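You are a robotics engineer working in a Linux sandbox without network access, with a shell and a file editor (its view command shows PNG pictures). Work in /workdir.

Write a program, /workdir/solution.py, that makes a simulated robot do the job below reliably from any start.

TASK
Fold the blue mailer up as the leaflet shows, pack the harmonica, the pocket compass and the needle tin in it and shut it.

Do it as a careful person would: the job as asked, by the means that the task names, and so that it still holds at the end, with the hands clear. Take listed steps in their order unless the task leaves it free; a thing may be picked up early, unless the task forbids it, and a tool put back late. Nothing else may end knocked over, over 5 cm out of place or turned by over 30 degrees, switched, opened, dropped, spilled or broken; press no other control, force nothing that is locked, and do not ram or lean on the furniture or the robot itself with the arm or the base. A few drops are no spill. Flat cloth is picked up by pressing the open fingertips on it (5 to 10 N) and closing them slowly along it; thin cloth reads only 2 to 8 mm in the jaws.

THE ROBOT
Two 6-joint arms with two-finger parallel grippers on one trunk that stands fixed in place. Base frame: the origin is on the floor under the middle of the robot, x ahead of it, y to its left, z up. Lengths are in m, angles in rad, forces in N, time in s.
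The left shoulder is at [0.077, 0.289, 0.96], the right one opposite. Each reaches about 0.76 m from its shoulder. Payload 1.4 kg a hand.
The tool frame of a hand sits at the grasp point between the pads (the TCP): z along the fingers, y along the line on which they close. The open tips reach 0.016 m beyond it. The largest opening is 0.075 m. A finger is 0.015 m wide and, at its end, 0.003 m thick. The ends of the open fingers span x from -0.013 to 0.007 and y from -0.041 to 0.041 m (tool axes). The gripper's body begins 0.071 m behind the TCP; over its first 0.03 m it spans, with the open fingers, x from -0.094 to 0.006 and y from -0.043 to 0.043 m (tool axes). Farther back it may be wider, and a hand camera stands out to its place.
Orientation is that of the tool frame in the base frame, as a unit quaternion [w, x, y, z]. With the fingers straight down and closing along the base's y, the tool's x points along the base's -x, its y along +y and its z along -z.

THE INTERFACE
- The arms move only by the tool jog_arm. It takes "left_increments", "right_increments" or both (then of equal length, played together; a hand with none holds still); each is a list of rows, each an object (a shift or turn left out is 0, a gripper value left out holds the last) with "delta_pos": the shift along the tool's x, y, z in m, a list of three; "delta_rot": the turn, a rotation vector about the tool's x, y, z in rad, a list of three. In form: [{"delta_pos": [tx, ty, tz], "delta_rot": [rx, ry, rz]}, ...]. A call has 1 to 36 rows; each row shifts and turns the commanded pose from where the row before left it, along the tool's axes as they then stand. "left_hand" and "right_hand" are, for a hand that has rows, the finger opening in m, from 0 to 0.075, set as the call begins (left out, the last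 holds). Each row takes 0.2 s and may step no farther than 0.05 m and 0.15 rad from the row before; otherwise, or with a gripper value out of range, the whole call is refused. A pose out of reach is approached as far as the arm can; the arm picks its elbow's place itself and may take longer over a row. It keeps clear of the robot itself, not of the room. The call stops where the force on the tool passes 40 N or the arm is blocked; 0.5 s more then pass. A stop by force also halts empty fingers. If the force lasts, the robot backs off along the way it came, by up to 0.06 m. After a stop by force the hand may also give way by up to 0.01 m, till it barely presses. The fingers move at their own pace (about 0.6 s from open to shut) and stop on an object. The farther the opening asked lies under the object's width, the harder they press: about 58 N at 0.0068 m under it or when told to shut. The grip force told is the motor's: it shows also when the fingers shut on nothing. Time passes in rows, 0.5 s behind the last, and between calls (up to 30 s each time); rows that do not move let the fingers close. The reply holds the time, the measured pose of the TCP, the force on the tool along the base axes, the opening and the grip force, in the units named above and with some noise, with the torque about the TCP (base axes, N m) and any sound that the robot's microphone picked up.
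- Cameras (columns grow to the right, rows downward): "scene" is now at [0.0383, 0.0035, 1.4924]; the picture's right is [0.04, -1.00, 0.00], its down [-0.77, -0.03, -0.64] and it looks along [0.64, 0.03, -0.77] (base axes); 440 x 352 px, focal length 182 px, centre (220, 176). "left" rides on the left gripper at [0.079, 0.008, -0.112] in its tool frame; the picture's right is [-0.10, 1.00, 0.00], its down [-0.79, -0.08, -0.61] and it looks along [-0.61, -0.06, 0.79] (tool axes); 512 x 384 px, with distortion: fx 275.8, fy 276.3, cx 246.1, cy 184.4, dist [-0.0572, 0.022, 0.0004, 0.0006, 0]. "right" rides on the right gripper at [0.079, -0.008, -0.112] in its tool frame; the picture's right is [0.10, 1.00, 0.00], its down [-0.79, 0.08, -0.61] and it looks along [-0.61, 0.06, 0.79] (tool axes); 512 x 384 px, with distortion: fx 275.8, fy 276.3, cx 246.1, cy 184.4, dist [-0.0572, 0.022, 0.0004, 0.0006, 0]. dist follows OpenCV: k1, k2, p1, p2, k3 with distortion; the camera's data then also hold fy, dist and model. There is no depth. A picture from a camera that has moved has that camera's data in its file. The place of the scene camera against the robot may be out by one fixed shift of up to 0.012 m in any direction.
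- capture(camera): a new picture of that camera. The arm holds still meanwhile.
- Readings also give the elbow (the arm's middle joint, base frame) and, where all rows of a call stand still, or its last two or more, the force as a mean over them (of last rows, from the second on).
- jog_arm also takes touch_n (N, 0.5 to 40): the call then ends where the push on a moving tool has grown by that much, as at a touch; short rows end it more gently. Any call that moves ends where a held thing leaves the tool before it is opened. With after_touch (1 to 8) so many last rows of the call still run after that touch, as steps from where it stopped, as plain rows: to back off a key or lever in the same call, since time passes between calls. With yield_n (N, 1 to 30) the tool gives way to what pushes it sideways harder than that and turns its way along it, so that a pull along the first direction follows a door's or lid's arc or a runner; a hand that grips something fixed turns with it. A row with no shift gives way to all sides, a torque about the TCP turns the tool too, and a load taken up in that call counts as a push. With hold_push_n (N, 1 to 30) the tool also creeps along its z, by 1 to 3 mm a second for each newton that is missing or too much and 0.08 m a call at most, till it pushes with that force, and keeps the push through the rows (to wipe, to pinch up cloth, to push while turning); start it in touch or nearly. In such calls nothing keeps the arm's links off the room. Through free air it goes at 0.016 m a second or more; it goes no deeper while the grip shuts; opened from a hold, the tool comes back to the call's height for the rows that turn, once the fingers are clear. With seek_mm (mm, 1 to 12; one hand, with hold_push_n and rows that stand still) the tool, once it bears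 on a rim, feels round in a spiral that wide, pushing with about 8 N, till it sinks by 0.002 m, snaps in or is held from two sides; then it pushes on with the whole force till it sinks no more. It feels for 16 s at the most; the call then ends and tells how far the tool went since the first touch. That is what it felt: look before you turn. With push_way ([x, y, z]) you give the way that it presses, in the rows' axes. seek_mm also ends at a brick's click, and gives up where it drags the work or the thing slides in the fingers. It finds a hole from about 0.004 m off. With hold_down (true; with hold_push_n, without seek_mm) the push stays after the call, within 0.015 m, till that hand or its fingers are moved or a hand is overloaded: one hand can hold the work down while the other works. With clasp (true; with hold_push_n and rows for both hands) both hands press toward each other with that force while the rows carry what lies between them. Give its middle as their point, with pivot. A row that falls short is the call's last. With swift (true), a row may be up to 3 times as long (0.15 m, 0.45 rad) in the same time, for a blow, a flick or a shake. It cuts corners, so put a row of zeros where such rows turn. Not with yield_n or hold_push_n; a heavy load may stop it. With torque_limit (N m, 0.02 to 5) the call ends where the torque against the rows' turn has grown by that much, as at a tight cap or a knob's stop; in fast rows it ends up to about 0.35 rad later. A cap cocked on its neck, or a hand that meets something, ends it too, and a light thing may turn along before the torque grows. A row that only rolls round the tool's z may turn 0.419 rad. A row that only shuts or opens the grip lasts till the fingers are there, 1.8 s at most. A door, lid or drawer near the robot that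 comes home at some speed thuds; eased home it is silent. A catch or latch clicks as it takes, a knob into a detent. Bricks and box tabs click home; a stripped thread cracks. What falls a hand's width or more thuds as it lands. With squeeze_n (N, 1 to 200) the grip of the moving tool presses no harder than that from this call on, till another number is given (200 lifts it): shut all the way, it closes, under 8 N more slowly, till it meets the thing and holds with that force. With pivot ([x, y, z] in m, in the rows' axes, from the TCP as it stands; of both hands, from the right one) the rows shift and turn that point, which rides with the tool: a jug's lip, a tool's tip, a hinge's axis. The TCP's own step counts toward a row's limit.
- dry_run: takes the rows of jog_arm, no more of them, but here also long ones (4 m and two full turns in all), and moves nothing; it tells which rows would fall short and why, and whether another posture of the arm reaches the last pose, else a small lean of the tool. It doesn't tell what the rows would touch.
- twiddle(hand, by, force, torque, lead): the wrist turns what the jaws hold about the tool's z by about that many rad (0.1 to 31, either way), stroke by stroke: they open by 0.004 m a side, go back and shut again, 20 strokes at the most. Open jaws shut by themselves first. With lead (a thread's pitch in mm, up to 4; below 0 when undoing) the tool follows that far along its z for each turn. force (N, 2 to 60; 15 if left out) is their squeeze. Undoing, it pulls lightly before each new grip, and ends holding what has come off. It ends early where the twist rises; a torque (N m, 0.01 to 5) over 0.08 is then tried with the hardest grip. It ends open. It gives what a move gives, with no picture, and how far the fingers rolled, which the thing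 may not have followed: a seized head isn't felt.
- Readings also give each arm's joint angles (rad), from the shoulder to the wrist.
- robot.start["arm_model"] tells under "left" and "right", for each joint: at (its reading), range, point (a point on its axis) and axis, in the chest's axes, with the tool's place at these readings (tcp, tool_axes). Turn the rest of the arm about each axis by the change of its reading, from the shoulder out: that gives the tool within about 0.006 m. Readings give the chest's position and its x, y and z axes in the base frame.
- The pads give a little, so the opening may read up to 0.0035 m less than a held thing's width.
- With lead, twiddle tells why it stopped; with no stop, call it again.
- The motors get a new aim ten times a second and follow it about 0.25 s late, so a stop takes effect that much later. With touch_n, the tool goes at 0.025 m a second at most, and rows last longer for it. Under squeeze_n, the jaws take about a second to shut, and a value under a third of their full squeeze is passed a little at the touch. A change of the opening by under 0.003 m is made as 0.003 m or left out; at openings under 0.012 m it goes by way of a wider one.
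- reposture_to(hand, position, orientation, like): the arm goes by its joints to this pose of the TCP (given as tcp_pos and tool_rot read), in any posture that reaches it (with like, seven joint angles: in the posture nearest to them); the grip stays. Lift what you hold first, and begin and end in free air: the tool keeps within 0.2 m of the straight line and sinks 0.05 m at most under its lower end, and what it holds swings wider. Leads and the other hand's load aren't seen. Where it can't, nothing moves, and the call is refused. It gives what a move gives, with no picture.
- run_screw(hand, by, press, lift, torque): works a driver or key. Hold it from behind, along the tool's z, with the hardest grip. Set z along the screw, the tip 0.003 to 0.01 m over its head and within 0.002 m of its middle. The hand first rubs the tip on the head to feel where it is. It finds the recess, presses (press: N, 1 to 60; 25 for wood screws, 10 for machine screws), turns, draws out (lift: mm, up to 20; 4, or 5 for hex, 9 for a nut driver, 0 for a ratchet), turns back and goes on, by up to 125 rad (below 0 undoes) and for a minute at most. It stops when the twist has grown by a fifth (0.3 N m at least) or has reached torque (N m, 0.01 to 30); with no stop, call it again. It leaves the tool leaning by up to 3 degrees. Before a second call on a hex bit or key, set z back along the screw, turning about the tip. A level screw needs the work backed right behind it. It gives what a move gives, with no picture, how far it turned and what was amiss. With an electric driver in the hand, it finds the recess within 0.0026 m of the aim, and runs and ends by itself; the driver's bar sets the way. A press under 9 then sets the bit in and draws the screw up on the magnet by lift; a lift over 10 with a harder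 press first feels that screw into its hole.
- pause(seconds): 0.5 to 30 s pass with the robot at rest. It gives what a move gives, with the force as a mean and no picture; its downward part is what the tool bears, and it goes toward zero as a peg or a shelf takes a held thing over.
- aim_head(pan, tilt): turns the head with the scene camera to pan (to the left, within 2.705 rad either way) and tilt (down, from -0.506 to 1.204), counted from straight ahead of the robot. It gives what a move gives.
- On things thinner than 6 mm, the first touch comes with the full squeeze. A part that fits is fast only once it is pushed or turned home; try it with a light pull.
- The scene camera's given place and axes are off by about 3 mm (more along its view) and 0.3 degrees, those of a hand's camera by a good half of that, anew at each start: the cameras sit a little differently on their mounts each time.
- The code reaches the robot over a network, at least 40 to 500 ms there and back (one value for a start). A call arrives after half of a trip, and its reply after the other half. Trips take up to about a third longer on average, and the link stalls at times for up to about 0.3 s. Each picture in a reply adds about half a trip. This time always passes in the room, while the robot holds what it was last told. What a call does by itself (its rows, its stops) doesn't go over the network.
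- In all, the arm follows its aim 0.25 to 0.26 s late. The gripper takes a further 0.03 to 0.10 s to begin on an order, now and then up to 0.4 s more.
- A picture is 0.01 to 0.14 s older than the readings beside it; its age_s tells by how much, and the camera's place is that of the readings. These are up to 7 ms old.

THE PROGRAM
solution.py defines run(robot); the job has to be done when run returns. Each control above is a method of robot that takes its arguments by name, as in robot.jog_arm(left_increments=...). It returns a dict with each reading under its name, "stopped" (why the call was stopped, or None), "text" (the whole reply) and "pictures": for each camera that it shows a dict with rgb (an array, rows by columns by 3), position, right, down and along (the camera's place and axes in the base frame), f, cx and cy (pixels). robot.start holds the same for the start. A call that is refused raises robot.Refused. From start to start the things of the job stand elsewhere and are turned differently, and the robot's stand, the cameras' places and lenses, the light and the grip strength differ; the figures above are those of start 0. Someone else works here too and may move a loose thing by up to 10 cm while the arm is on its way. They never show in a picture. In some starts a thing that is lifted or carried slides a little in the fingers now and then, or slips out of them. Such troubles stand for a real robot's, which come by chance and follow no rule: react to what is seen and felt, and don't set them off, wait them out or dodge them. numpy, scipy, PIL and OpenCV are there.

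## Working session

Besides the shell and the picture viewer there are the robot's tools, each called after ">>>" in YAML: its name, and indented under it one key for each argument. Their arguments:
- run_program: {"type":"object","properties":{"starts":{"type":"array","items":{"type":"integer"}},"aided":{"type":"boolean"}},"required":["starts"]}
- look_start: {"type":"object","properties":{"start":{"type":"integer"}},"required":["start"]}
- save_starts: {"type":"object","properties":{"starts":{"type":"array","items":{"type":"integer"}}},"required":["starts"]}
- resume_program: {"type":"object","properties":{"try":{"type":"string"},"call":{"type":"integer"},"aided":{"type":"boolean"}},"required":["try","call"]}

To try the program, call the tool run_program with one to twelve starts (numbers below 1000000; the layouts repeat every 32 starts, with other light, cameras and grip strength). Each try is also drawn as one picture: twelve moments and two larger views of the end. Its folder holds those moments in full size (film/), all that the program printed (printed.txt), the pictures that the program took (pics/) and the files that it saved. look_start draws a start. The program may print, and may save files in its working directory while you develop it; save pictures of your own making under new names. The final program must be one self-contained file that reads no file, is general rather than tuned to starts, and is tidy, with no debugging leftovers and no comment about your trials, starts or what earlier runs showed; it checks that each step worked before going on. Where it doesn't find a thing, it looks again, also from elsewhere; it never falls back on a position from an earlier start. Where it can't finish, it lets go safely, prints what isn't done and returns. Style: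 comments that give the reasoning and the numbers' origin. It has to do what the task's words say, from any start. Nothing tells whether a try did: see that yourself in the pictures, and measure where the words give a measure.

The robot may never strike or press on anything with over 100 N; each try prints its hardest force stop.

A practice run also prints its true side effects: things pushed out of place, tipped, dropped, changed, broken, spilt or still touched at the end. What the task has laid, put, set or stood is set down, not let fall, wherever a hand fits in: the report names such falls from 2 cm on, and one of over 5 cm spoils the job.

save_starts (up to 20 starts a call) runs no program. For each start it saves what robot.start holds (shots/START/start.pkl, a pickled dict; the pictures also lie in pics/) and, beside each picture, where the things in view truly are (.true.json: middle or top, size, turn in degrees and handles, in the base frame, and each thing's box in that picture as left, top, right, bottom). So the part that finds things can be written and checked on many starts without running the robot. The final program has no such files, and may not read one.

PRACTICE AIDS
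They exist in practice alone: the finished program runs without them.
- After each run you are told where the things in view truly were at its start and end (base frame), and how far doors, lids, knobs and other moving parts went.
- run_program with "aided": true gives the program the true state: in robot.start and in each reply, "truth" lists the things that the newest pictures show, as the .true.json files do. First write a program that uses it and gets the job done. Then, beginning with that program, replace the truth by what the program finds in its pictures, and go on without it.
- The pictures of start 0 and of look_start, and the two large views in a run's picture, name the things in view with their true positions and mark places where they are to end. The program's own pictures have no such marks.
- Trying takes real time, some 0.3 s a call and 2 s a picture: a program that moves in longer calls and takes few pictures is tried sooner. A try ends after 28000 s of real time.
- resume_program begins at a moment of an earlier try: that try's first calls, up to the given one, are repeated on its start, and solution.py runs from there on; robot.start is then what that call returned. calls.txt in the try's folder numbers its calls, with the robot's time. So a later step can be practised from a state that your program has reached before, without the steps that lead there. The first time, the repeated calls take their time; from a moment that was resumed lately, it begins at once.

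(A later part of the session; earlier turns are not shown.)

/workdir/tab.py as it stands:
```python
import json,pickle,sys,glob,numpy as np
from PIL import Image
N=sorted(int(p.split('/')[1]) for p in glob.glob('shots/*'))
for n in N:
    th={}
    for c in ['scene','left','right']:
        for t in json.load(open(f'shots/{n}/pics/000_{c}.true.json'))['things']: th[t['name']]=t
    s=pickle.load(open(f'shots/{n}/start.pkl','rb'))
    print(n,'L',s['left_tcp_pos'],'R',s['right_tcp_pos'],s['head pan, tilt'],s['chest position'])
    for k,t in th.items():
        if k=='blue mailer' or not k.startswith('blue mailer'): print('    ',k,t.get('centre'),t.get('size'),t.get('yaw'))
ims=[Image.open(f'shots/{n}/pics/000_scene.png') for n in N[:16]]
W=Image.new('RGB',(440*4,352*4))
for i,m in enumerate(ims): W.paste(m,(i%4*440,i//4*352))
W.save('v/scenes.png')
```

>>> run_program:
  starts: [0]
  aided: true

```text
start 0: the program ran to its end; ended at 15 s after 15 calls; force stops 0; side effects: none; picture: runs/004_start0/film.png
truly, at the start (base frame, m): blue mailer middle [0.397, 0.024, 0.741], turned -75.0 degrees; harmonica middle [0.457, -0.278, 0.748], turned -58.0 degrees; blue mailer inside top [0.401, 0.025, 0.743], turned -75.0 degrees; pocket compass middle [0.553, -0.219, 0.748], turned 12.0 degrees; needle tin middle [0.441, 0.24, 0.748], turned -14.0 degrees; blue mailer left front ear middle [0.29, 0.106, 0.741], turned to -0.0 degrees (shut 90.0, open 0.0); blue mailer left outer wall middle [0.365, 0.14, 0.741], turned to -0.0 degrees (shut 90.0, open 0.0); blue mailer left wall top middle [0.356, 0.173, 0.741], turned to -0.0 degrees (shut 90.0, open 0.0); blue mailer front wall middle [0.317, 0.002, 0.741], turned to 0.0 degrees (shut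 90.0, open 0.0); blue mailer left inner wall middle [0.347, 0.206, 0.741], turned to -0.0 degrees (shut 90.0, open 0.0); blue mailer left back ear middle [0.447, 0.149, 0.741], turned to 0.0 degrees (shut 90.0, open 0.0); blue mailer back wall middle [0.477, 0.046, 0.741], turned to -0.0 degrees (shut 90.0, open 0.0); blue mailer right front ear middle [0.346, -0.101, 0.741], turned to -0.0 degrees (shut 90.0, open 0.0); blue mailer right outer wall middle [0.428, -0.092, 0.741], turned to -0.0 degrees (shut 90.0, open 0.0); copper shield can middle [0.405, -0.57, 0.773], turned -90.0 degrees; blue mailer left lid wing middle [0.529, 0.164, 0.741], turned to 0.0 degrees (shut 90.0, open 0.0)
truly, at the end (base frame, m): blue mailer middle [0.397, 0.024, 0.741], turned -75.0 degrees; harmonica middle [0.457, -0.278, 0.748], turned -58.0 degrees; blue mailer inside top [0.401, 0.025, 0.743], turned -75.0 degrees; pocket compass middle [0.553, -0.219, 0.748], turned 12.0 degrees; needle tin middle [0.441, 0.24, 0.748], turned -14.0 degrees; copper shield can middle [0.405, -0.57, 0.773], turned -90.0 degrees; copper shield can middle [0.405, -0.66, 0.773], turned -90.0 degrees; blue mailer left inner wall middle [0.347, 0.206, 0.741], turned to -0.0 degrees (shut 90.0, open 0.0); silvered amplifier tube middle [0.527, -0.582, 0.79], turned -90.0 degrees; blue mailer left wall top middle [0.356, 0.173, 0.741], turned to -0.0 degrees (shut 90.0, open 0.0); amber detector tube middle [0.527, -0.648, 0.79], turned -90.0 degrees; blue mailer left front ear middle [0.29, 0.106, 0.741], turned to -0.0 degrees (shut 90.0, open 0.0); blue mailer left outer wall middle [0.365, 0.14, 0.741], turned to -0.0 degrees (shut 90.0, open 0.0); silvered amplifier tube middle [0.593, -0.549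, 0.79], turned -90.0 degrees; tube holder middle [0.56, -0.615, 0.748], turned -90.0 degrees; silvered amplifier tube middle [0.593, -0.615, 0.79], turned -90.0 degrees
truly, parts that move: blue mailer left front ear turns from 90 (shut) to 0 (open) degrees: -0 at the start, -0 to -0 on the way, -0 at the end; blue mailer left outer wall turns from 90 (shut) to 0 (open) degrees: -0 at the start, -0 to -0 on the way, -0 at the end; blue mailer left wall top turns from 90 (shut) to 0 (open) degrees: -0 at the start, -0 to -0 on the way, -0 at the end; blue mailer front wall turns from 90 (shut) to 0 (open) degrees: 0 at the start, 0 to 0 on the way, 0 at the end; blue mailer left inner wall turns from 90 (shut) to 0 (open) degrees: -0 at the start, -0 to -0 on the way, -0 at the end; blue mailer left back ear turns from 90 (shut) to 0 (open) degrees: 0 at the start, 0 to 0 on the way, 0 at the end; blue mailer back wall turns from 90 (shut) to 0 (open) degrees: -0 at the start, -0 to -0 on the way, -0 at the end; blue mailer right front ear turns from 90 (shut) to 0 (open) degrees: -0 at the start, -0 to -0 on the way, -0 at the end
741], 'size': [0.176, 0.103, 0.003], 'yaw': -75.0, 'tilt': 0, 'foot_top_z': [0.74, 0.743]}, {'name': 'harmonica', 'centre': [0.457, -0.278, 0.748], 'size': [0.1, 0.027, 0.017], 'yaw': -58.0, 'tilt': 0, 'foot_top_z': [0.74, 0.757]}, {'name': 'blue mailer inside', 'top': [0.401, 0.025, 0.743], 'size': [0.132, 0.076], 'yaw': -75.0}, {'name': 'pocket compass', 'centre': [0.553, -0.219, 0.748], 'size': [0.048, 0.054, 0.016], 'yaw': 12.0, 'tilt': 0, 'foot_top_z': [0.74, 0.756]}, {'name': 'needle tin', 'centre': [0.441, 0.24, 0.748], 'size': [0.048, 0.036, 0.016], 'yaw': -14.0, 'tilt': 0, 'foot_top_z': [0.74, 0.756]}, {'name': 'copper shield can',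 'centre': [0.405, -0.57, 0.773], 'size': [0.049, 0.049, 0.066], 'yaw': -90.0, 'tilt': 0, 'foot_top_z': [0.74, 0.806]}, {'name': 'copper shield can', 'centre': [0.405, -0.66, 0.773], 'size': [0.049, 0.049, 0.066], 'yaw': -90.0, 'tilt': 0, 'foot_top_z': [0.74, 0.806]}, {'name': 'blue mailer left inner wall', 'centre': [0.347, 0.206, 0.741], 'handles': [[0.341, 0.229, 0.741]], 'moves': 'turns', 'axis': [0.96, 0.26, 0.0], 'pivot': [0.355, 0.176, 0.741], 'now': -0.0, 'shut_open': [90.0, 0.0]}, {'name': 'silvered amplifier tube', 'centre': [0.527, -0.582, 0.79], 'size': [0.038, 0.038, 0.09], 'yaw': -90.0, 'tilt': 0, 'foot_top_z': [0.745, 0.835]}, {'name': 'blue mailer left wall top', 'centre': [0.356, 0.173, 0.741], 'moves': 'turns', 'axis': [0.96, 0.26, 0.0], 'pivot': [0.357, 0.17, 0.741], 'now': -0.0, 'shut_open': [90.0, 0.0]}, {'name': 'amber detector tube', 'centre': [0.527, -0.648, 0.79], 'size': [0.038, 0.038, 0.09], 'yaw': -90.0, 'tilt': 0, 'foot_top_z': [0.745, 0.835]}, {'name': 'blue mailer left front ear', 'centre': [0.29, 0.106, 0.741], 'handles': [[0.289, 0.123, 0.741]], 'moves': 'turns', 'axis': [0.96, 0.26, 0.0], 'pivot': [0.294, 0.084, 0.741], 'now': -0.0, 'shut_open': [90.0, 0.0]}, {'name': 'blue mailer left outer wall', 'centre': [0.365, 0.14, 0.741], 'moves': 'turns', 'axis': [0.96, 0.26, 0.0], 'pivot': [0.374, 0.109, 0.741], 'now': -0.0, 'shut_open': [90.0, 0.0]}, {'name': 'silvered amplifier tube', 'centre': [0.593, -0.549, 0.79], 'size': [0.038, 0.038, 0.09], 'yaw': -90.0, 'tilt': 0, 'foot_top_z': [0.745, 0.835]}, {'name': 'tube holder', 'centre': [0.56, -0.615, 0.748], 'size': [0.19, 0.12, 0.017], 'yaw': -90.0, 'tilt': 0, 'foot_top_z': [0.74, 0.757]}, {'name': 'silvered amplifier tube', 'centre': [0.593, -0.615, 0.79], 'size': [0.038, 0.038, 0.09], 'yaw':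 -90.0, 'tilt': 0, 'foot_top_z': [0.745, 0.835]}]
```

```bash
cd /workdir; python3 tab.py | tail -85; ls -R runs/004_start0; cut -c1-400 runs/004_start0/printed.txt; cat runs/004_start0/calls.txt | cut -c1-300
```

```text
     needle tin [0.592, 0.126, 0.748] [0.048, 0.036, 0.016] 149.0
16 L [0.3094, 0.2453, 1.008] R [0.2688, -0.0204, 0.9516] [0.182, 1.08] [-0.0002, -0.0002, 0.9602]
     blue mailer [0.473, 0.192, 0.741] [0.176, 0.103, 0.003] 62.0
     harmonica [0.329, -0.192, 0.748] [0.1, 0.027, 0.017] -104.0
     pocket compass [0.464, -0.249, 0.748] [0.048, 0.054, 0.016] 54.0
     needle tin [0.355, 0.456, 0.748] [0.048, 0.036, 0.016] 107.0
17 L [0.313, 0.1105, 0.9782] R [0.2985, -0.1473, 1.0205] [-0.222, 1.059] [0.0001, -0.0001, 0.96]
     blue mailer [0.385, 0.02, 0.741] [0.176, 0.103, 0.003] -74.0
     harmonica [0.52, -0.406, 0.748] [0.1, 0.027, 0.017] -142.0
     pocket compass [0.562, -0.167, 0.748] [0.048, 0.054, 0.016] 180.0
     needle tin [0.43, 0.261, 0.748] [0.048, 0.036, 0.016] -25.0
18 L [0.2642, 0.0686, 0.9789] R [0.3358, -0.2041, 0.9498] [0.035, 0.986] [0.0002, 0.0001, 0.9599]
     blue mailer [0.459, 0.013, 0.741] [0.176, 0.103, 0.003] -111.0
     harmonica [0.429, -0.288, 0.748] [0.1, 0.027, 0.017] 62.0
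     pocket compass [0.643, -0.358, 0.748] [0.048, 0.054, 0.016] -127.0
     needle tin [0.447, 0.347, 0.748] [0.048, 0.036, 0.016] -131.0
19 L [0.346, 0.1904, 0.9511] R [0.319, -0.0934, 0.9517] [-0.007, 1.108] [0.0, -0.0, 0.9599]
     blue mailer [0.413, 0.085, 0.741] [0.176, 0.103, 0.003] -124.0
     harmonica [0.311, -0.19, 0.748] [0.1, 0.027, 0.017] 82.0
     pocket compass [0.374, -0.354, 0.748] [0.048, 0.054, 0.016] 139.0
     needle tin [0.313, 0.383, 0.748] [0.048, 0.036, 0.016] 140.0
20 L [0.3572, 0.1655, 0.9511] R [0.3127, -0.1095, 0.951] [0.14, 1.08] [0.0002, -0.0001, 0.9602]
     blue mailer [0.447, 0.061, 0.741] [0.176, 0.103, 0.003] -82.0
     harmonica [0.338, -0.141, 0.748] [0.1, 0.027, 0.017] -89.0
     pocket compass [0.554, -0.285, 0.748] [0.048, 0.054, 0.016] -116.0
     needle tin [0.442, 0.428, 0.748] [0.048, 0.036, 0.016] 111.0
21 L [0.2679, 0.058, 0.9742] R [0.3384, -0.2001, 0.9716] [-0.241, 1.11] [-0.0001, -0.0002, 0.96]
     blue mailer [0.371, -0.004, 0.741] [0.176, 0.103, 0.003] -118.0
     harmonica [0.414, -0.341, 0.748] [0.1, 0.027, 0.017] 87.0
     pocket compass [0.494, -0.255, 0.748] [0.048, 0.054, 0.016] 155.0
     needle tin [0.316, 0.22, 0.748] [0.048, 0.036, 0.016] -66.0
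22 L [0.2927, 0.158, 0.9985] R [0.3281, -0.5197, 0.9539] [0.003, 0.955] [0.0, -0.0001, 0.9601]
     blue mailer [0.545, 0.051, 0.741] [0.176, 0.103, 0.003] 40.0
     harmonica [0.507, -0.228, 0.748] [0.1, 0.027, 0.017] 153.0
     pocket compass [0.629, -0.239, 0.748] [0.048, 0.054, 0.016] 42.0
     needle tin [0.386, 0.346, 0.748] [0.048, 0.036, 0.016] 67.0
     copper shield can [0.455, -0.66, 0.773] [0.049, 0.049, 0.066] -90.0
     silvered amplifier tube [0.643, -0.549, 0.79] [0.038, 0.038, 0.09] -90.0
     amber detector tube [0.577, -0.648, 0.79] [0.038, 0.038, 0.09] -90.0
23 L [0.2725, -0.0022, 0.952] R [0.2897, -0.2673, 0.9856] [-0.19, 1.0] [-0.0, -0.0, 0.9601]
     blue mailer [0.472, -0.164, 0.741] [0.176, 0.103, 0.003] -62.0
     harmonica [0.391, -0.386, 0.748] [0.1, 0.027, 0.017] -86.0
     pocket compass [0.485, -0.433, 0.748] [0.048, 0.054, 0.016] -15.0
     needle tin [0.584, 0.294, 0.748] [0.048, 0.036, 0.016] 96.0
24 L [0.2489, 0.1064, 1.0142] R [0.3099, -0.1169, 0.9513] [0.033, 1.004] [-0.0, 0.0, 0.9601]
     blue mailer [0.516, 0.025, 0.741] [0.176, 0.103, 0.003] 5.0
     harmonica [0.409, -0.269, 0.748] [0.1, 0.027, 0.017] -166.0
     pocket compass [0.431, -0.373, 0.748] [0.048, 0.054, 0.016] -74.0
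     needle tin [0.592, 0.411, 0.748] [0.048, 0.036, 0.016] -175.0
25 L [0.267, 0.0591, 1.0042] R [0.2931, -0.2639, 1.0079] [-0.103, 0.951] [-0.0, 0.0, 0.96]
     blue mailer [0.454, -0.143, 0.741] [0.176, 0.103, 0.003] -103.0
     harmonica [0.742, -0.288, 0.748] [0.1, 0.027, 0.017] -75.0
     pocket compass [0.579, -0.334, 0.748] [0.048, 0.054, 0.016] -155.0
     needle tin [0.483, 0.146, 0.748] [0.048, 0.036, 0.016] 78.0
26 L [0.3252, 0.0808, 0.9501] R [0.2341, -0.4919, 0.9989] [-0.162, 1.131] [0.0001, -0.0001, 0.9602]
     blue mailer [0.319, -0.001, 0.741] [0.176, 0.103, 0.003] -107.0
     harmonica [0.417, -0.311, 0.748] [0.1, 0.027, 0.017] -56.0
     pocket compass [0.513, -0.225, 0.748] [0.048, 0.054, 0.016] 54.0
     needle tin [0.251, 0.203, 0.748] [0.048, 0.036, 0.016] -41.0
     copper shield can [0.305, -0.62, 0.773] [0.049, 0.049, 0.066] -90.0
27 L [0.2661, 0.0501, 0.9528] R [0.3522, -0.2451, 0.9794] [-0.028, 1.047] [-0.0001, -0.0001, 0.9602]
     blue mailer [0.366, -0.03, 0.741] [0.176, 0.103, 0.003] -98.0
     harmonica [0.444, -0.217, 0.748] [0.1, 0.027, 0.017] 4.0
     pocket compass [0.555, -0.28, 0.748] [0.048, 0.054, 0.016] -152.0
     needle tin [0.38, 0.274, 0.748] [0.048, 0.036, 0.016] 84.0
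28 L [0.268, 0.0546, 0.9512] R [0.3764, -0.2085, 0.9512] [-0.216, 1.068] [0.0001, -0.0, 0.96]
     blue mailer [0.519, 0.011, 0.741] [0.176, 0.103, 0.003] 83.0
     harmonica [0.355, -0.327, 0.748] [0.1, 0.027, 0.017] -129.0
     pocket compass [0.52, -0.293, 0.748] [0.048, 0.054, 0.016] -138.0
     needle tin [0.358, 0.244, 0.748] [0.048, 0.036, 0.016] 135.0
29 L [0.2487, 0.1095, 1.0183] R [0.307, -0.124, 0.9721] [0.03, 1.049] [0.0, -0.0001, 0.9598]
     blue mailer [0.443, 0.099, 0.741] [0.176, 0.103, 0.003] -130.0
     harmonica [0.403, -0.124, 0.748] [0.1, 0.027, 0.017] -30.0
     pocket compass [0.377, -0.277, 0.748] [0.048, 0.054, 0.016] 119.0
     needle tin [0.457, 0.321, 0.748] [0.048, 0.036, 0.016] -63.0
30 L [0.3211, 0.0891, 0.9509] R [0.3435, -0.2758, 0.9496] [-0.154, 1.018] [0.0001, -0.0, 0.9599]
     blue mailer [0.475, -0.051, 0.741] [0.176, 0.103, 0.003] -101.0
     harmonica [0.522, -0.274, 0.748] [0.1, 0.027, 0.017] 100.0
     pocket compass [0.364, -0.402, 0.748] [0.048, 0.054, 0.016] -140.0
     needle tin [0.598, 0.272, 0.748] [0.048, 0.036, 0.016] 118.0
31 L [0.2837, 0.1756, 1.0125] R [0.3178, -0.0925, 0.9516] [0.134, 1.157] [0.0, -0.0, 0.9602]
     blue mailer [0.4, 0.094, 0.741] [0.176, 0.103, 0.003] -42.0
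     harmonica [0.25, -0.186, 0.748] [0.1, 0.027, 0.017] 60.0
     pocket compass [0.405, -0.268, 0.748] [0.048, 0.054, 0.016] 145.0
     needle tin [0.352, 0.325, 0.748] [0.048, 0.036, 0.016] 23.0
runs/004_start0:
calls.txt
film
film.png
pics
printed.txt
solution.py

runs/004_start0/film:
00_0s.png
01_0s.png
02_6s.png
03_6s.png
04_6s.png
05_13s.png
06_13s.png
07_14s.png
08_14s.png
09_14s.png
10_15s.png
11_15s.png

runs/004_start0/pics:
000_left.json
000_left.png
000_right.json
000_right.png
000_scene.json
000_scene.png
002_left.json
002_left.png
004_left.json
004_left.png
006_left.json
006_left.png
009_left.json
009_left.png
011_left.json
011_left.png
013_left.json
013_left.png
017_scene.json
017_scene.png
[{'name': 'blue mailer', 'centre': [0.397, 0.024, 0.741], 'size': [0.176, 0.103, 0.003], 'yaw': -75.0, 'tilt': 0, 'foot_top_z': [0.74, 0.743]}, {'name': 'harmonica', 'centre': [0.457, -0.278, 0.748], 'size': [0.1, 0.027, 0.017], 'yaw': -58.0, 'tilt': 0, 'foot_top_z': [0.74, 0.757]}, {'name': 'blue mailer inside', 'top': [0.401, 0.025, 0.743], 'size': [0.132, 0.076], 'yaw': -75.0}, {'name': 'pocket
go left [0.45 0.12 1.05] err [-0.0097 -0.0004 -0.0158] [0.18 3.57 0.18] None []
t: 1.8
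left_tcp_pos: [0.4403, 0.1196, 1.0342]
left_tool_rot: [0.271, -0.001, 0.963, 0.002]
left_ft_force: [0.4, -0.2, -1.1]
left_wrist_torque: [-0.03, 0.03, 0.0]
left_finger_gap: 0.075
left_gripper_force: 0.0
left_joint angles: [0.501, 0.291, 0.0, 1.314, 1.045, 1.827, 0.438]
left_elbow: [0.144, 0.254, 1.213]
right_tcp_pos: [0.2504, -0.4761, 1.0179]
right_tool_rot: [0.003, 0.006, 1.0, -0.005]
right_ft_force: [-1.0, 0.6, -0.8]
right_wrist_torque: [-0.02, -0.03, 0.0]
right_finger_gap: 0.075
right_gripper_force: 0.0
right_joint angles: [-0.644, 0.08, 0.0, 1.59, 1.461, 1.573, -0.632]
right_elbow: [0.0931, -0.3249, 1.2231]
left joints allow a turn about the tool's z of: [2.618, -1.571]
chest position: [0.0001, -0.0001, 0.9601]
chest axes: [[1.0, 0.0, 0.0], [0.0, 1.0, 0.0], [0.0, 0.0, 1.0]]
head pan, tilt: [0.042, 0.88]
dict_keys(['stopped', 'text', 't', 'left_tcp_pos', 'left_tool_rot', 'left_ft_force', 'left_wrist_torque', 'left_finger_gap', 'left_gripper_force', 'left_joint angles', 'left_elbow', 'right_tcp_pos', 'right_tool_rot', 'right_ft_force', 'right_wrist_torque', 'right_finger_gap', 'right_gripper_force', 'right_joint angles', 'right_elbow', "left joints allow a turn about the tool's z of", 'chest positi
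go left [0.55 0.12 1.05] err [-0.0371 -0.0026  0.002 ] [-0.52 -8.35  0.96] None []
go left [0.62 0.12 1.  ] err [-0.1053 -0.0016  0.0504] [-0.59 -7.77  0.71] None []
go left [0.62 0.2  1.  ] err [-0.106   0.0039  0.0336] [ 0.76 -4.49  1.65] None []
go left [0.62 0.04 1.  ] err [-0.1052  0.0723  0.046 ] [-1.26 -7.54 -0.8 ] None []
go left [0.32 0.05 1.  ] err [-0.0971  0.0753  0.0061] [ 0.16 -7.36 -0.82] None []
go left [0.3  0.35 1.  ] err [-0.1104  0.0686  0.0013] [-0.34 -4.93  1.83] None []
t: 14.3
left_tcp_pos: [0.1904, 0.4191, 1.0009]
left_tool_rot: [0.045, -0.002, 0.999, -0.004]
left_ft_force: [0.1, -0.4, -0.8]
left_wrist_torque: [0.0, 0.0, 0.01]
left_finger_gap: 0.075
left_gripper_force: 0.1
left_joint angles: [-0.649, -0.288, 0.0, 1.974, 1.389, 1.51, -0.642]
left_elbow: [0.0159, 0.2668, 1.213]
right_tcp_pos: [0.2504, -0.476, 1.0178]
right_tool_rot: [0.003, 0.006, 1.0, -0.005]
right_ft_force: [0.9, 0.3, 0.3]
right_wrist_torque: [0.03, 0.0, 0.03]
right_finger_gap: 0.075
right_gripper_force: 0.2
right_joint angles: [-0.644, 0.08, 0.0, 1.59, 1.461, 1.573, -0.632]
right_elbow: [0.0931, -0.3249, 1.2231]
chest position: [0.0001, -0.0001, 0.9601]
chest axes: [[1.0, 0.0, 0.0], [0.0, 1.0, 0.0], [0.0, 0.0, 1.0]]
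head pan, tilt: [0.101, 0.901]
taken
[{'name': 'blue mailer', 'centre': [0.397, 0.024, 0.741], 'size': [0.176, 0.103, 0.003], 'yaw': -75.0, 'tilt': 0, 'foot_top_z': [0.74, 0.743]}, {'name': 'harmonica', 'centre': [0.457, -0.278, 0.748], 'size': [0.1, 0.027, 0.017], 'yaw': -58.0, 'tilt': 0, 'foot_top_z': [0.74, 0.757]}, {'name': 'blue mailer inside', 'top': [0.401, 0.025, 0.743], 'size': [0.132, 0.076], 'yaw': -75.0}, {'name': 'pocket
1 1.8 s jog_arm
2 1.9 s capture
3 3.2 s jog_arm
4 3.3 s capture
5 4.2 s jog_arm
6 4.3 s capture
7 5.6 s jog_arm
8 5.7 s capture
9 7.2 s jog_arm
10 7.3 s capture
11 10.2 s jog_arm
12 10.3 s capture
13 13.2 s jog_arm
14 14.3 s aim_head
15 14.4 s capture
```

View /workdir/runs/004_start0/film.png

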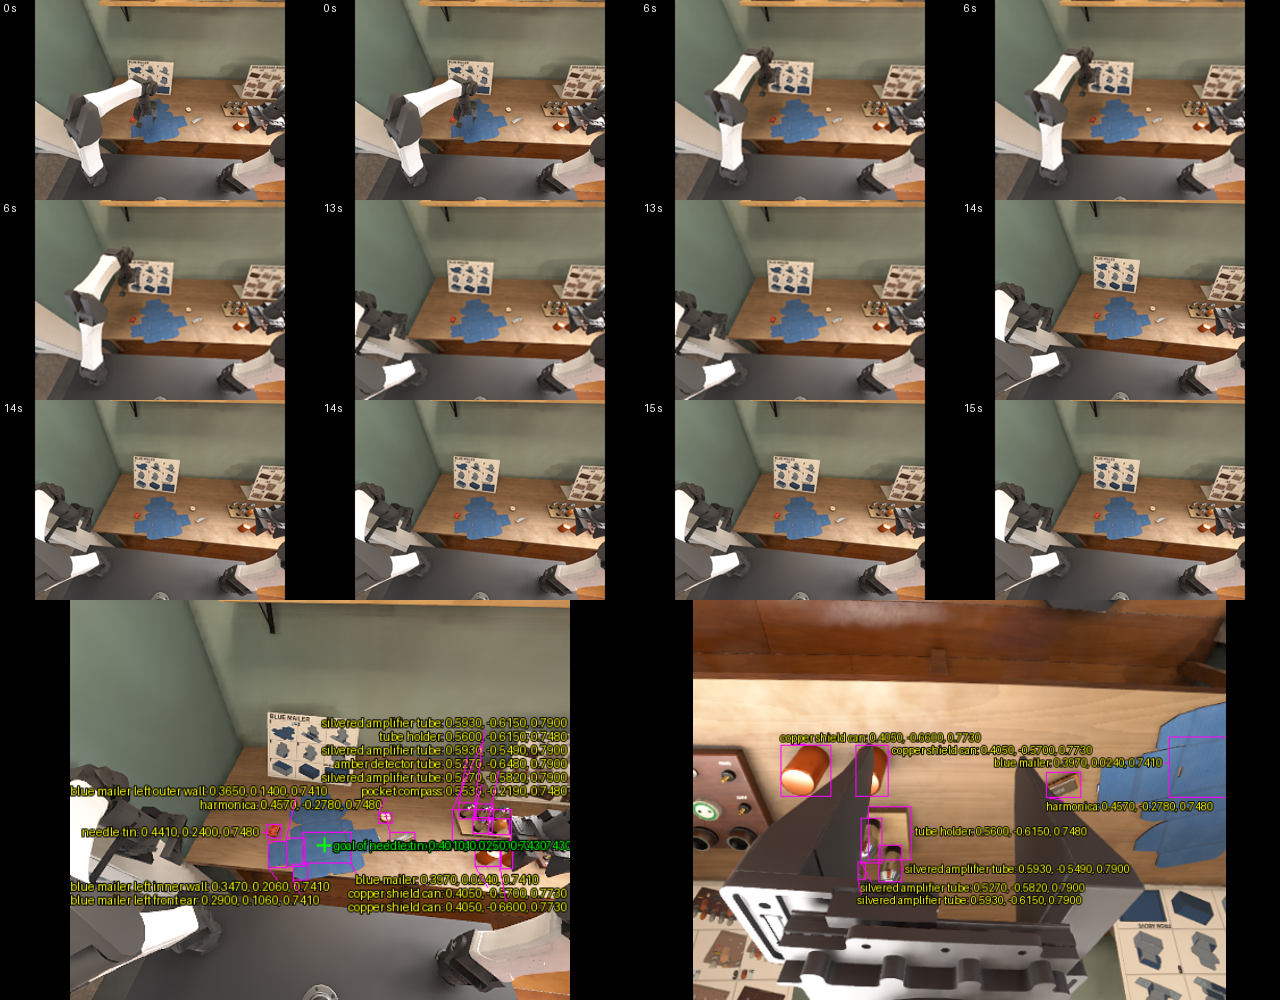

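```bash
cd /workdir; python3 - <<'E'
from PIL import Image
fs=['002','004','006','009','011','013']
W=Image.new('RGB',(512*3,384*2))
for i,f in enumerate(fs): W.paste(Image.open(f'runs/004_start0/pics/{f}_left.png').rotate(180),(i%3*512,i//3*384))
W.save('v/a.png')
E
```

```text
(no output)
```

View /workdir/v/a.png

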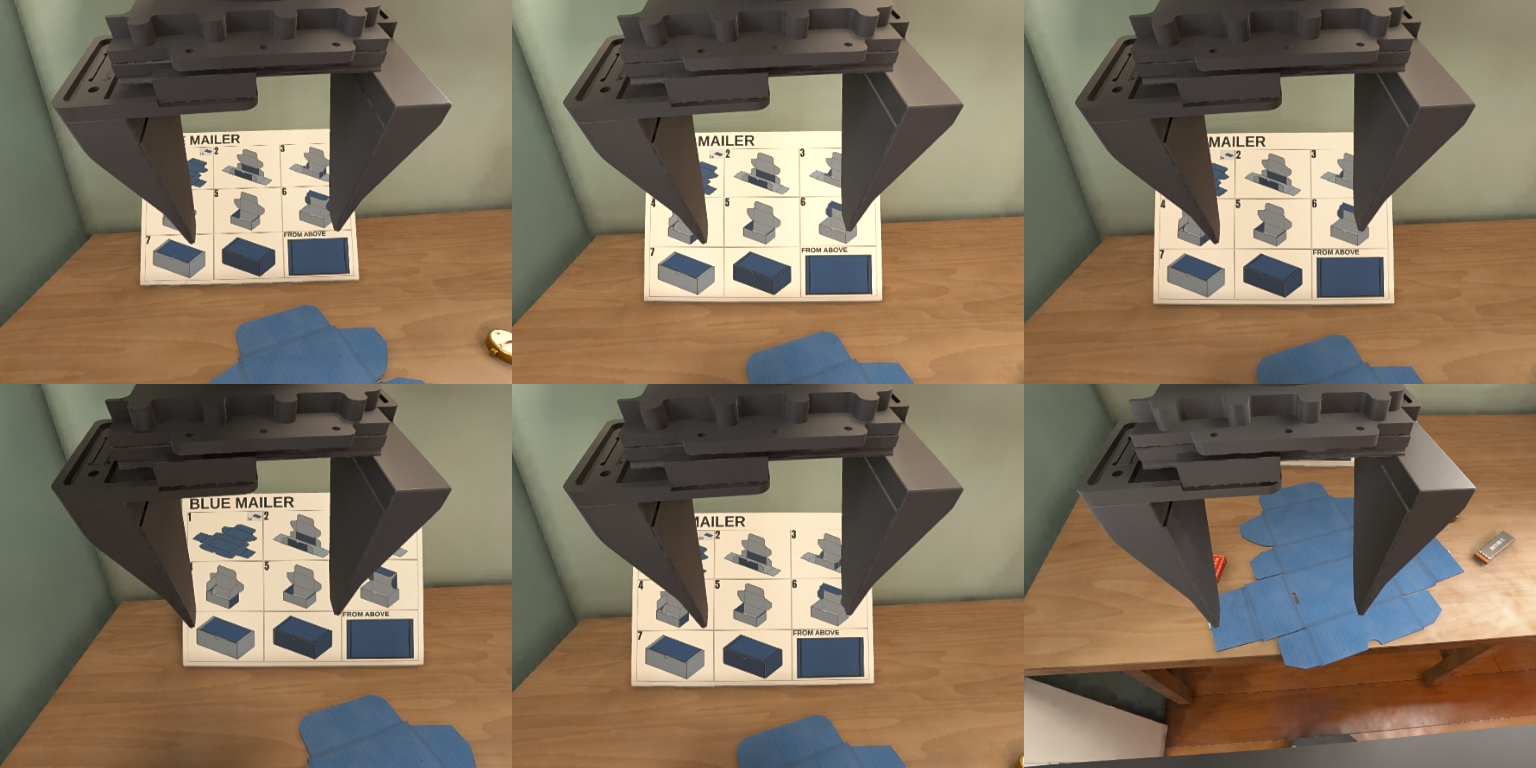

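```bash
cd /workdir; cat > kin.py <<'E'
import numpy as np, pickle
from scipy.spatial.transform import Rotation as Rot
def R_of(q): return Rot.from_quat([q[1],q[2],q[3],q[0]]).as_matrix()
def Rx(a): return Rot.from_euler('x',a,degrees=True).as_matrix()
def Rz(a): return Rot.from_euler('z',a,degrees=True).as_matrix()
def Ry(a): return Rot.from_euler('y',a,degrees=True).as_matrix()
DOWN=np.diag([-1.,1,-1])
def rod(ax,a):
    K=np.array([[0,-ax[2],ax[1]],[ax[2],0,-ax[0]],[-ax[1],ax[0],0]])
    return np.eye(3)+np.sin(a)*K+(1-np.cos(a))*K@K
class Kin:
    def __init__(s,start,h):
        m=start['arm_model'][h]; I=[0,1,3,4,5,6]
        s.at=np.array(m['at'])[I]; s.rng=np.array(m['range'])[I]
        c=np.array(start['chest position'])
        s.pt=np.array(m['point'])[I]+c; s.ax=np.array(m['axis'])[I]; s.ax/=np.linalg.norm(s.ax,axis=1)[:,None]
        s.tcp=np.array(m['tcp'])+c; s.R=Rot.from_matrix(np.array(m['tool_axes']).T).as_matrix()
    def fk(s,q):
        R=np.eye(3);t=np.zeros(3);P=[];A=[]
        for i in range(6):
            P.append(R@s.pt[i]+t);A.append(R@s.ax[i])
            Ri=rod(s.ax[i],q[i]-s.at[i]); t=t+R@(s.pt[i]-Ri@s.pt[i]); R=R@Ri
        return R@s.tcp+t,R@s.R,np.array(P),np.array(A)
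    def jac(s,q):
        p,R,P,A=s.fk(q); return np.vstack([np.cross(A,p-P).T,A.T])
    def ik(s,p,R,q=None,it=40):
        q=s.at.copy() if q is None else np.array(q,float)
        for _ in range(it):
            pc,Rc,P,A=s.fk(q)
            e=np.r_[p-pc,0.2*Rot.from_matrix(R@Rc.T).as_rotvec()]
            if np.linalg.norm(e)<1e-4: break
            J=np.vstack([np.cross(A,pc-P).T,0.2*A.T])
            dq=np.linalg.solve(J.T@J+1e-4*np.eye(6),J.T@e)
            dq*=min(1,0.4/np.abs(dq).max())
            q=np.clip(q+dq,s.rng[:,0],s.rng[:,1])
        return q,np.linalg.norm(e)
if __name__=='__main__':
    np.set_printoptions(precision=3,suppress=True,linewidth=200)
    st=pickle.load(open('shots/0/start.pkl','rb'))
    k=Kin(st,'left')
    print(k.fk(np.array([0.501, 0.291, 1.314, 1.045, 1.827, 0.438]))[:2])
    print(k.fk(np.array([0,0,np.pi/2,0,np.pi/2,0])))
    for z in [0.75,0.8,0.85,0.9,1.0]:
      print('z',z)
      for pitch in [30,15,0,-15,-30,-45,-60,-75,-90]:
        ok=[x for x in np.arange(0.15,0.9,0.01) if k.ik(np.array([x,0.3,z]),Ry(pitch)@DOWN,[0,0.5,1.4,0.5,1.57,0])[1]<1e-3]
        print('  pitch',pitch,(round(min(ok),2),round(max(ok),2)) if ok else None)
E
python3 kin.py
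```

```text
(array([0.441, 0.119, 1.035]), array([[-0.853, -0.002,  0.522],
       [-0.001,  1.   ,  0.003],
       [-0.522,  0.002, -0.853]]))
(array([0.565, 0.3  , 1.24 ]), array([[ 0., -0.,  1.],
       [ 0.,  1.,  0.],
       [-1.,  0.,  0.]]), array([[0.06 , 0.3  , 0.919],
       [0.08 , 0.3  , 0.96 ],
       [0.08 , 0.3  , 1.224],
       [0.325, 0.3  , 1.284],
       [0.399, 0.3  , 1.324],
       [0.434, 0.3  , 1.284]]), array([[ 0.,  0., -1.],
       [-0.,  1.,  0.],
       [-0.,  1., -0.],
       [-0.,  1.,  0.],
       [-0., -0.,  1.],
       [-1., -0., -0.]]))
z 0.75
  pitch 30 (np.float64(0.15), np.float64(0.42))
  pitch 15 (np.float64(0.15), np.float64(0.49))
  pitch 0 (np.float64(0.15), np.float64(0.55))
  pitch -15 (np.float64(0.18), np.float64(0.61))
  pitch -30 (np.float64(0.25), np.float64(0.67))
  pitch -45 (np.float64(0.31), np.float64(0.73))
  pitch -60 (np.float64(0.39), np.float64(0.78))
  pitch -75 (np.float64(0.53), np.float64(0.8))
  pitch -90 (np.float64(0.65), np.float64(0.81))
z 0.8
  pitch 30 (np.float64(0.15), np.float64(0.4))
  pitch 15 (np.float64(0.15), np.float64(0.48))
  pitch 0 (np.float64(0.15), np.float64(0.54))
  pitch -15 (np.float64(0.15), np.float64(0.61))
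  pitch -30 (np.float64(0.21), np.float64(0.67))
  pitch -45 (np.float64(0.3), np.float64(0.73))
  pitch -60 (np.float64(0.36), np.float64(0.78))
  pitch -75 (np.float64(0.48), np.float64(0.81))
  pitch -90 (np.float64(0.62), np.float64(0.82))
z 0.85
  pitch 30 (np.float64(0.15), np.float64(0.37))
  pitch 15 (np.float64(0.15), np.float64(0.46))
  pitch 0 (np.float64(0.15), np.float64(0.53))
  pitch -15 (np.float64(0.15), np.float64(0.6))
  pitch -30 (np.float64(0.15), np.float64(0.66))
  pitch -45 (np.float64(0.2), np.float64(0.72))
  pitch -60 (np.float64(0.34), np.float64(0.78))
  pitch -75 (np.float64(0.4), np.float64(0.81))
  pitch -90 (np.float64(0.59), np.float64(0.83))
z 0.9
  pitch 30 (np.float64(0.15), np.float64(0.32))
  pitch 15 (np.float64(0.15), np.float64(0.42))
  pitch 0 (np.float64(0.15), np.float64(0.51))
  pitch -15 (np.float64(0.15), np.float64(0.58))
  pitch -30 (np.float64(0.15), np.float64(0.65))
  pitch -45 (np.float64(0.17), np.float64(0.71))
  pitch -60 (np.float64(0.24), np.float64(0.77))
  pitch -75 (np.float64(0.38), np.float64(0.81))
  pitch -90 (np.float64(0.53), np.float64(0.83))
z 1.0
  pitch 30 None
  pitch 15 None
  pitch 0 (np.float64(0.15), np.float64(0.41))
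  pitch -15 (np.float64(0.15), np.float64(0.52))
  pitch -30 (np.float64(0.15), np.float64(0.6))
  pitch -45 (np.float64(0.15), np.float64(0.67))
  pitch -60 (np.float64(0.17), np.float64(0.74))
  pitch -75 (np.float64(0.25), np.float64(0.79))
  pitch -90 (np.float64(0.3), np.float64(0.83))
```

```bash
cd /workdir; cat > solution.py <<'E'
import numpy as np, pickle
from scipy.spatial.transform import Rotation as Rot
def R_of(q): return Rot.from_quat([q[1],q[2],q[3],q[0]]).as_matrix()
def Rz(a): return Rot.from_euler('z',a,degrees=True).as_matrix()
def Ry(a): return Rot.from_euler('y',a,degrees=True).as_matrix()
DOWN=np.diag([-1.,1,-1])
def run(robot):
    s=robot.start
    cmd={h:(np.array(s[h+'_tcp_pos']),R_of(s[h+'_tool_rot'])) for h in('left','right')}
    def go(h,p,R,**k):
        p=np.array(p,float);p0,R0=cmd[h]
        rv=Rot.from_matrix(R0.T@R).as_rotvec()
        n=int(max(1,np.ceil(np.linalg.norm(p-p0)/0.03),np.ceil(np.linalg.norm(rv)/0.12)))
        rows=[];Rc=R0
        for i in range(n):
            rows.append({'delta_pos':list(Rc.T@(p-p0)/n),'delta_rot':list(rv/n)})
            Rc=Rc@Rot.from_rotvec(rv/n).as_matrix()
        r=robot.jog_arm(**{h+'_increments':rows},**k)
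        cmd[h]=(p,R)
        print('go',h,p,'err',np.round(np.array(r[h+'_tcp_pos'])-p,4),np.round(np.degrees(Rot.from_matrix(R_of(r[h+'_tool_rot'])@R.T).as_rotvec()),2),r['stopped'],list(r['pictures']))
        return r
    r=go('left',[0.45,0.12,1.0],Ry(-60)@DOWN)
    for z in [1.0,0.93,0.87]:
        for y in [0.19,0.10,0.01]:
            r=go('left',[0.69,y,z],Ry(-62)@DOWN)
            robot.capture(camera='left')
    r=go('left',[0.45,0.12,1.0],Ry(-30)@DOWN)
    for p in [[0.38,0.0,0.92],[0.36,0.12,0.9],[0.44,0.08,0.88],[0.35,0.0,0.85],[0.33,0.15,0.85]]:
        r=go('left',p,DOWN)
        robot.capture(camera='left')
E
```

```text
(no output)
```

>>> run_program:
  starts: [0]

```text
start 0: the program ran to its end; ended at 30 s after 30 calls; force stops 0; side effects: none; picture: runs/005_start0/film.png
truly, at the start (base frame, m): blue mailer middle [0.397, 0.024, 0.741], turned -75.0 degrees; harmonica middle [0.457, -0.278, 0.748], turned -58.0 degrees; blue mailer inside top [0.401, 0.025, 0.743], turned -75.0 degrees; pocket compass middle [0.553, -0.219, 0.748], turned 12.0 degrees; needle tin middle [0.441, 0.24, 0.748], turned -14.0 degrees; blue mailer left front ear middle [0.29, 0.106, 0.741], turned to -0.0 degrees (shut 90.0, open 0.0); blue mailer left outer wall middle [0.365, 0.14, 0.741], turned to -0.0 degrees (shut 90.0, open 0.0); blue mailer left wall top middle [0.356, 0.173, 0.741], turned to -0.0 degrees (shut 90.0, open 0.0); blue mailer front wall middle [0.317, 0.002, 0.741], turned to 0.0 degrees (shut 90.0, open 0.0); blue mailer left inner wall middle [0.347, 0.206, 0.741], turned to -0.0 degrees (shut 90.0, open 0.0); blue mailer left back ear middle [0.447, 0.149, 0.741], turned to 0.0 degrees (shut 90.0, open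 0.0); blue mailer back wall middle [0.477, 0.046, 0.741], turned to -0.0 degrees (shut 90.0, open 0.0); blue mailer right front ear middle [0.346, -0.101, 0.741], turned to -0.0 degrees (shut 90.0, open 0.0); blue mailer right outer wall middle [0.428, -0.092, 0.741], turned to -0.0 degrees (shut 90.0, open 0.0); copper shield can middle [0.405, -0.57, 0.773], turned -90.0 degrees; blue mailer left lid wing middle [0.529, 0.164, 0.741], turned to 0.0 degrees (shut 90.0, open 0.0)
truly, at the end (base frame, m): blue mailer middle [0.397, 0.024, 0.741], turned -75.0 degrees; harmonica middle [0.457, -0.278, 0.748], turned -58.0 degrees; blue mailer inside top [0.401, 0.025, 0.743], turned -75.0 degrees; pocket compass middle [0.553, -0.219, 0.748], turned 12.0 degrees; needle tin middle [0.441, 0.24, 0.748], turned -14.0 degrees; blue mailer left inner wall middle [0.347, 0.206, 0.741], turned to -0.0 degrees (shut 90.0, open 0.0); blue mailer left wall top middle [0.356, 0.173, 0.741], turned to -0.0 degrees (shut 90.0, open 0.0); blue mailer left outer wall middle [0.365, 0.14, 0.741], turned to -0.0 degrees (shut 90.0, open 0.0); blue mailer left front ear middle [0.29, 0.106, 0.741], turned to -0.0 degrees (shut 90.0, open 0.0); blue mailer left back ear middle [0.447, 0.149, 0.741], turned to 0.0 degrees (shut 90.0, open 0.0); blue mailer front wall middle [0.317, 0.002, 0.741], turned to 0.0 degrees (shut 90.0, open 0.0); blue mailer left lid wing middle [0.529, 0.164, 0.741], turned to 0.0 degrees (shut 90.0, open 0.0); blue mailer back wall middle [0.477, 0.046, 0.741], turned to -0.0 degrees (shut 90.0, open 0.0); blue mailer lid middle [0.556, 0.067, 0.741], turned to -0.0 degrees (shut 90.0, open 0.0); copper shield can middle [0.405, -0.57, 0.773], turned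 -90.0 degrees; blue mailer right front ear middle [0.346, -0.101, 0.741], turned to -0.0 degrees (shut 90.0, open 0.0)
truly, parts that move: blue mailer left front ear turns from 90 (shut) to 0 (open) degrees: -0 at the start, -0 to -0 on the way, -0 at the end; blue mailer left outer wall turns from 90 (shut) to 0 (open) degrees: -0 at the start, -0 to -0 on the way, -0 at the end; blue mailer left wall top turns from 90 (shut) to 0 (open) degrees: -0 at the start, -0 to -0 on the way, -0 at the end; blue mailer front wall turns from 90 (shut) to 0 (open) degrees: 0 at the start, 0 to 0 on the way, 0 at the end; blue mailer left inner wall turns from 90 (shut) to 0 (open) degrees: -0 at the start, -0 to -0 on the way, -0 at the end; blue mailer left back ear turns from 90 (shut) to 0 (open) degrees: 0 at the start, 0 to 0 on the way, 0 at the end; blue mailer back wall turns from 90 (shut) to 0 (open) degrees: -0 at the start, -0 to -0 on the way, -0 at the end; blue mailer right front ear turns from 90 (shut) to 0 (open) degrees: -0 at the start, -0 to -0 on the way, -0 at the end
go left [0.45 0.12 1.  ] err [-0.0072 -0.0023 -0.0111] [ 0.13  3.54 -0.45] None []
go left [0.69 0.19 1.  ] err [-0.0019  0.0017  0.0065] [-0.53 -1.5   0.88] None []
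go left [0.69 0.1  1.  ] err [-0.0007 -0.0047  0.0119] [-0.59 -1.76 -1.69] None []
go left [0.69 0.01 1.  ] err [-0.0007  0.0363  0.0055] [-0.27 -0.77 -1.1 ] None []
go left [0.69 0.19 0.93] err [-0.0056  0.0418 -0.0224] [0.33 2.92 1.67] None []
go left [0.69 0.1  0.93] err [-0.0003  0.0363  0.016 ] [-0.55 -2.27 -1.53] None []
go left [0.69 0.01 0.93] err [-0.0021  0.0367  0.0109] [-0.49 -1.18 -0.96] None []
go left [0.69 0.19 0.87] err [-0.0055  0.0426 -0.0229] [0.43 2.92 1.73] None []
go left [0.69 0.1  0.87] err [0.0015 0.0348 0.017 ] [-0.59 -2.42 -1.69] None []
go left [0.69 0.01 0.87] err [-0.0008  0.0379  0.0151] [-0.73 -1.76 -1.24] None []
go left [0.45 0.12 1.  ] err [0.0086 0.0331 0.0005] [ 0.12 -2.16 -0.44] None []
go left [0.38 0.   0.92] err [ 0.0005  0.042  -0.0002] [ 0.11 -1.37 -1.03] None []
go left [0.36 0.12 0.9 ] err [-0.0054  0.0398 -0.0036] [1.15 1.49 1.26] None []
go left [0.44 0.08 0.88] err [0.0039 0.0417 0.0021] [-0.34 -1.95  0.46] None []
go left [0.35 0.   0.85] err [-0.0034  0.045  -0.0095] [ 1.49  1.49 -0.92] None []
go left [0.33 0.15 0.85] err [-0.003   0.0387 -0.0042] [1.03 1.26 1.37] None []
```

```bash
cd /workdir; cat > mont.py <<'E'
import sys
from PIL import Image, ImageDraw
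import os
out=sys.argv[1]; cols=int(sys.argv[2]); sc=float(sys.argv[3]); fs=sys.argv[4:]
ims=[]
for f in fs:
    m=Image.open(f).convert('RGB')
    if ('left' in f or 'right' in f) and 'pics' in f: m=m.rotate(180)
    m=m.resize((int(m.width*sc),int(m.height*sc)),Image.LANCZOS)
    ImageDraw.Draw(m).text((3,3),os.path.basename(f),fill=(255,255,0))
    ims.append(m)
w=max(m.width for m in ims);h=max(m.height for m in ims)
W=Image.new('RGB',(w*cols,h*((len(ims)+cols-1)//cols)))
for i,m in enumerate(ims): W.paste(m,(i%cols*w,i//cols*h))
W.save(out)
E
ls runs/005_start0/pics/*png; python3 mont.py v/a.png 3 1 $(ls runs/005_start0/pics/*left.png | sed -n 2,10p); python3 mont.py v/b.png 3 1.2 $(ls runs/005_start0/pics/*left.png | sed -n 11,16p)
```

```text
runs/005_start0/pics/000_left.png
runs/005_start0/pics/000_right.png
runs/005_start0/pics/000_scene.png
runs/005_start0/pics/003_left.png
runs/005_start0/pics/006_left.png
runs/005_start0/pics/008_left.png
runs/005_start0/pics/010_left.png
runs/005_start0/pics/013_left.png
runs/005_start0/pics/015_left.png
runs/005_start0/pics/017_left.png
runs/005_start0/pics/020_left.png
runs/005_start0/pics/022_left.png
runs/005_start0/pics/026_left.png
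runs/005_start0/pics/028_left.png
runs/005_start0/pics/030_left.png
runs/005_start0/pics/033_left.png
runs/005_start0/pics/035_left.png
```

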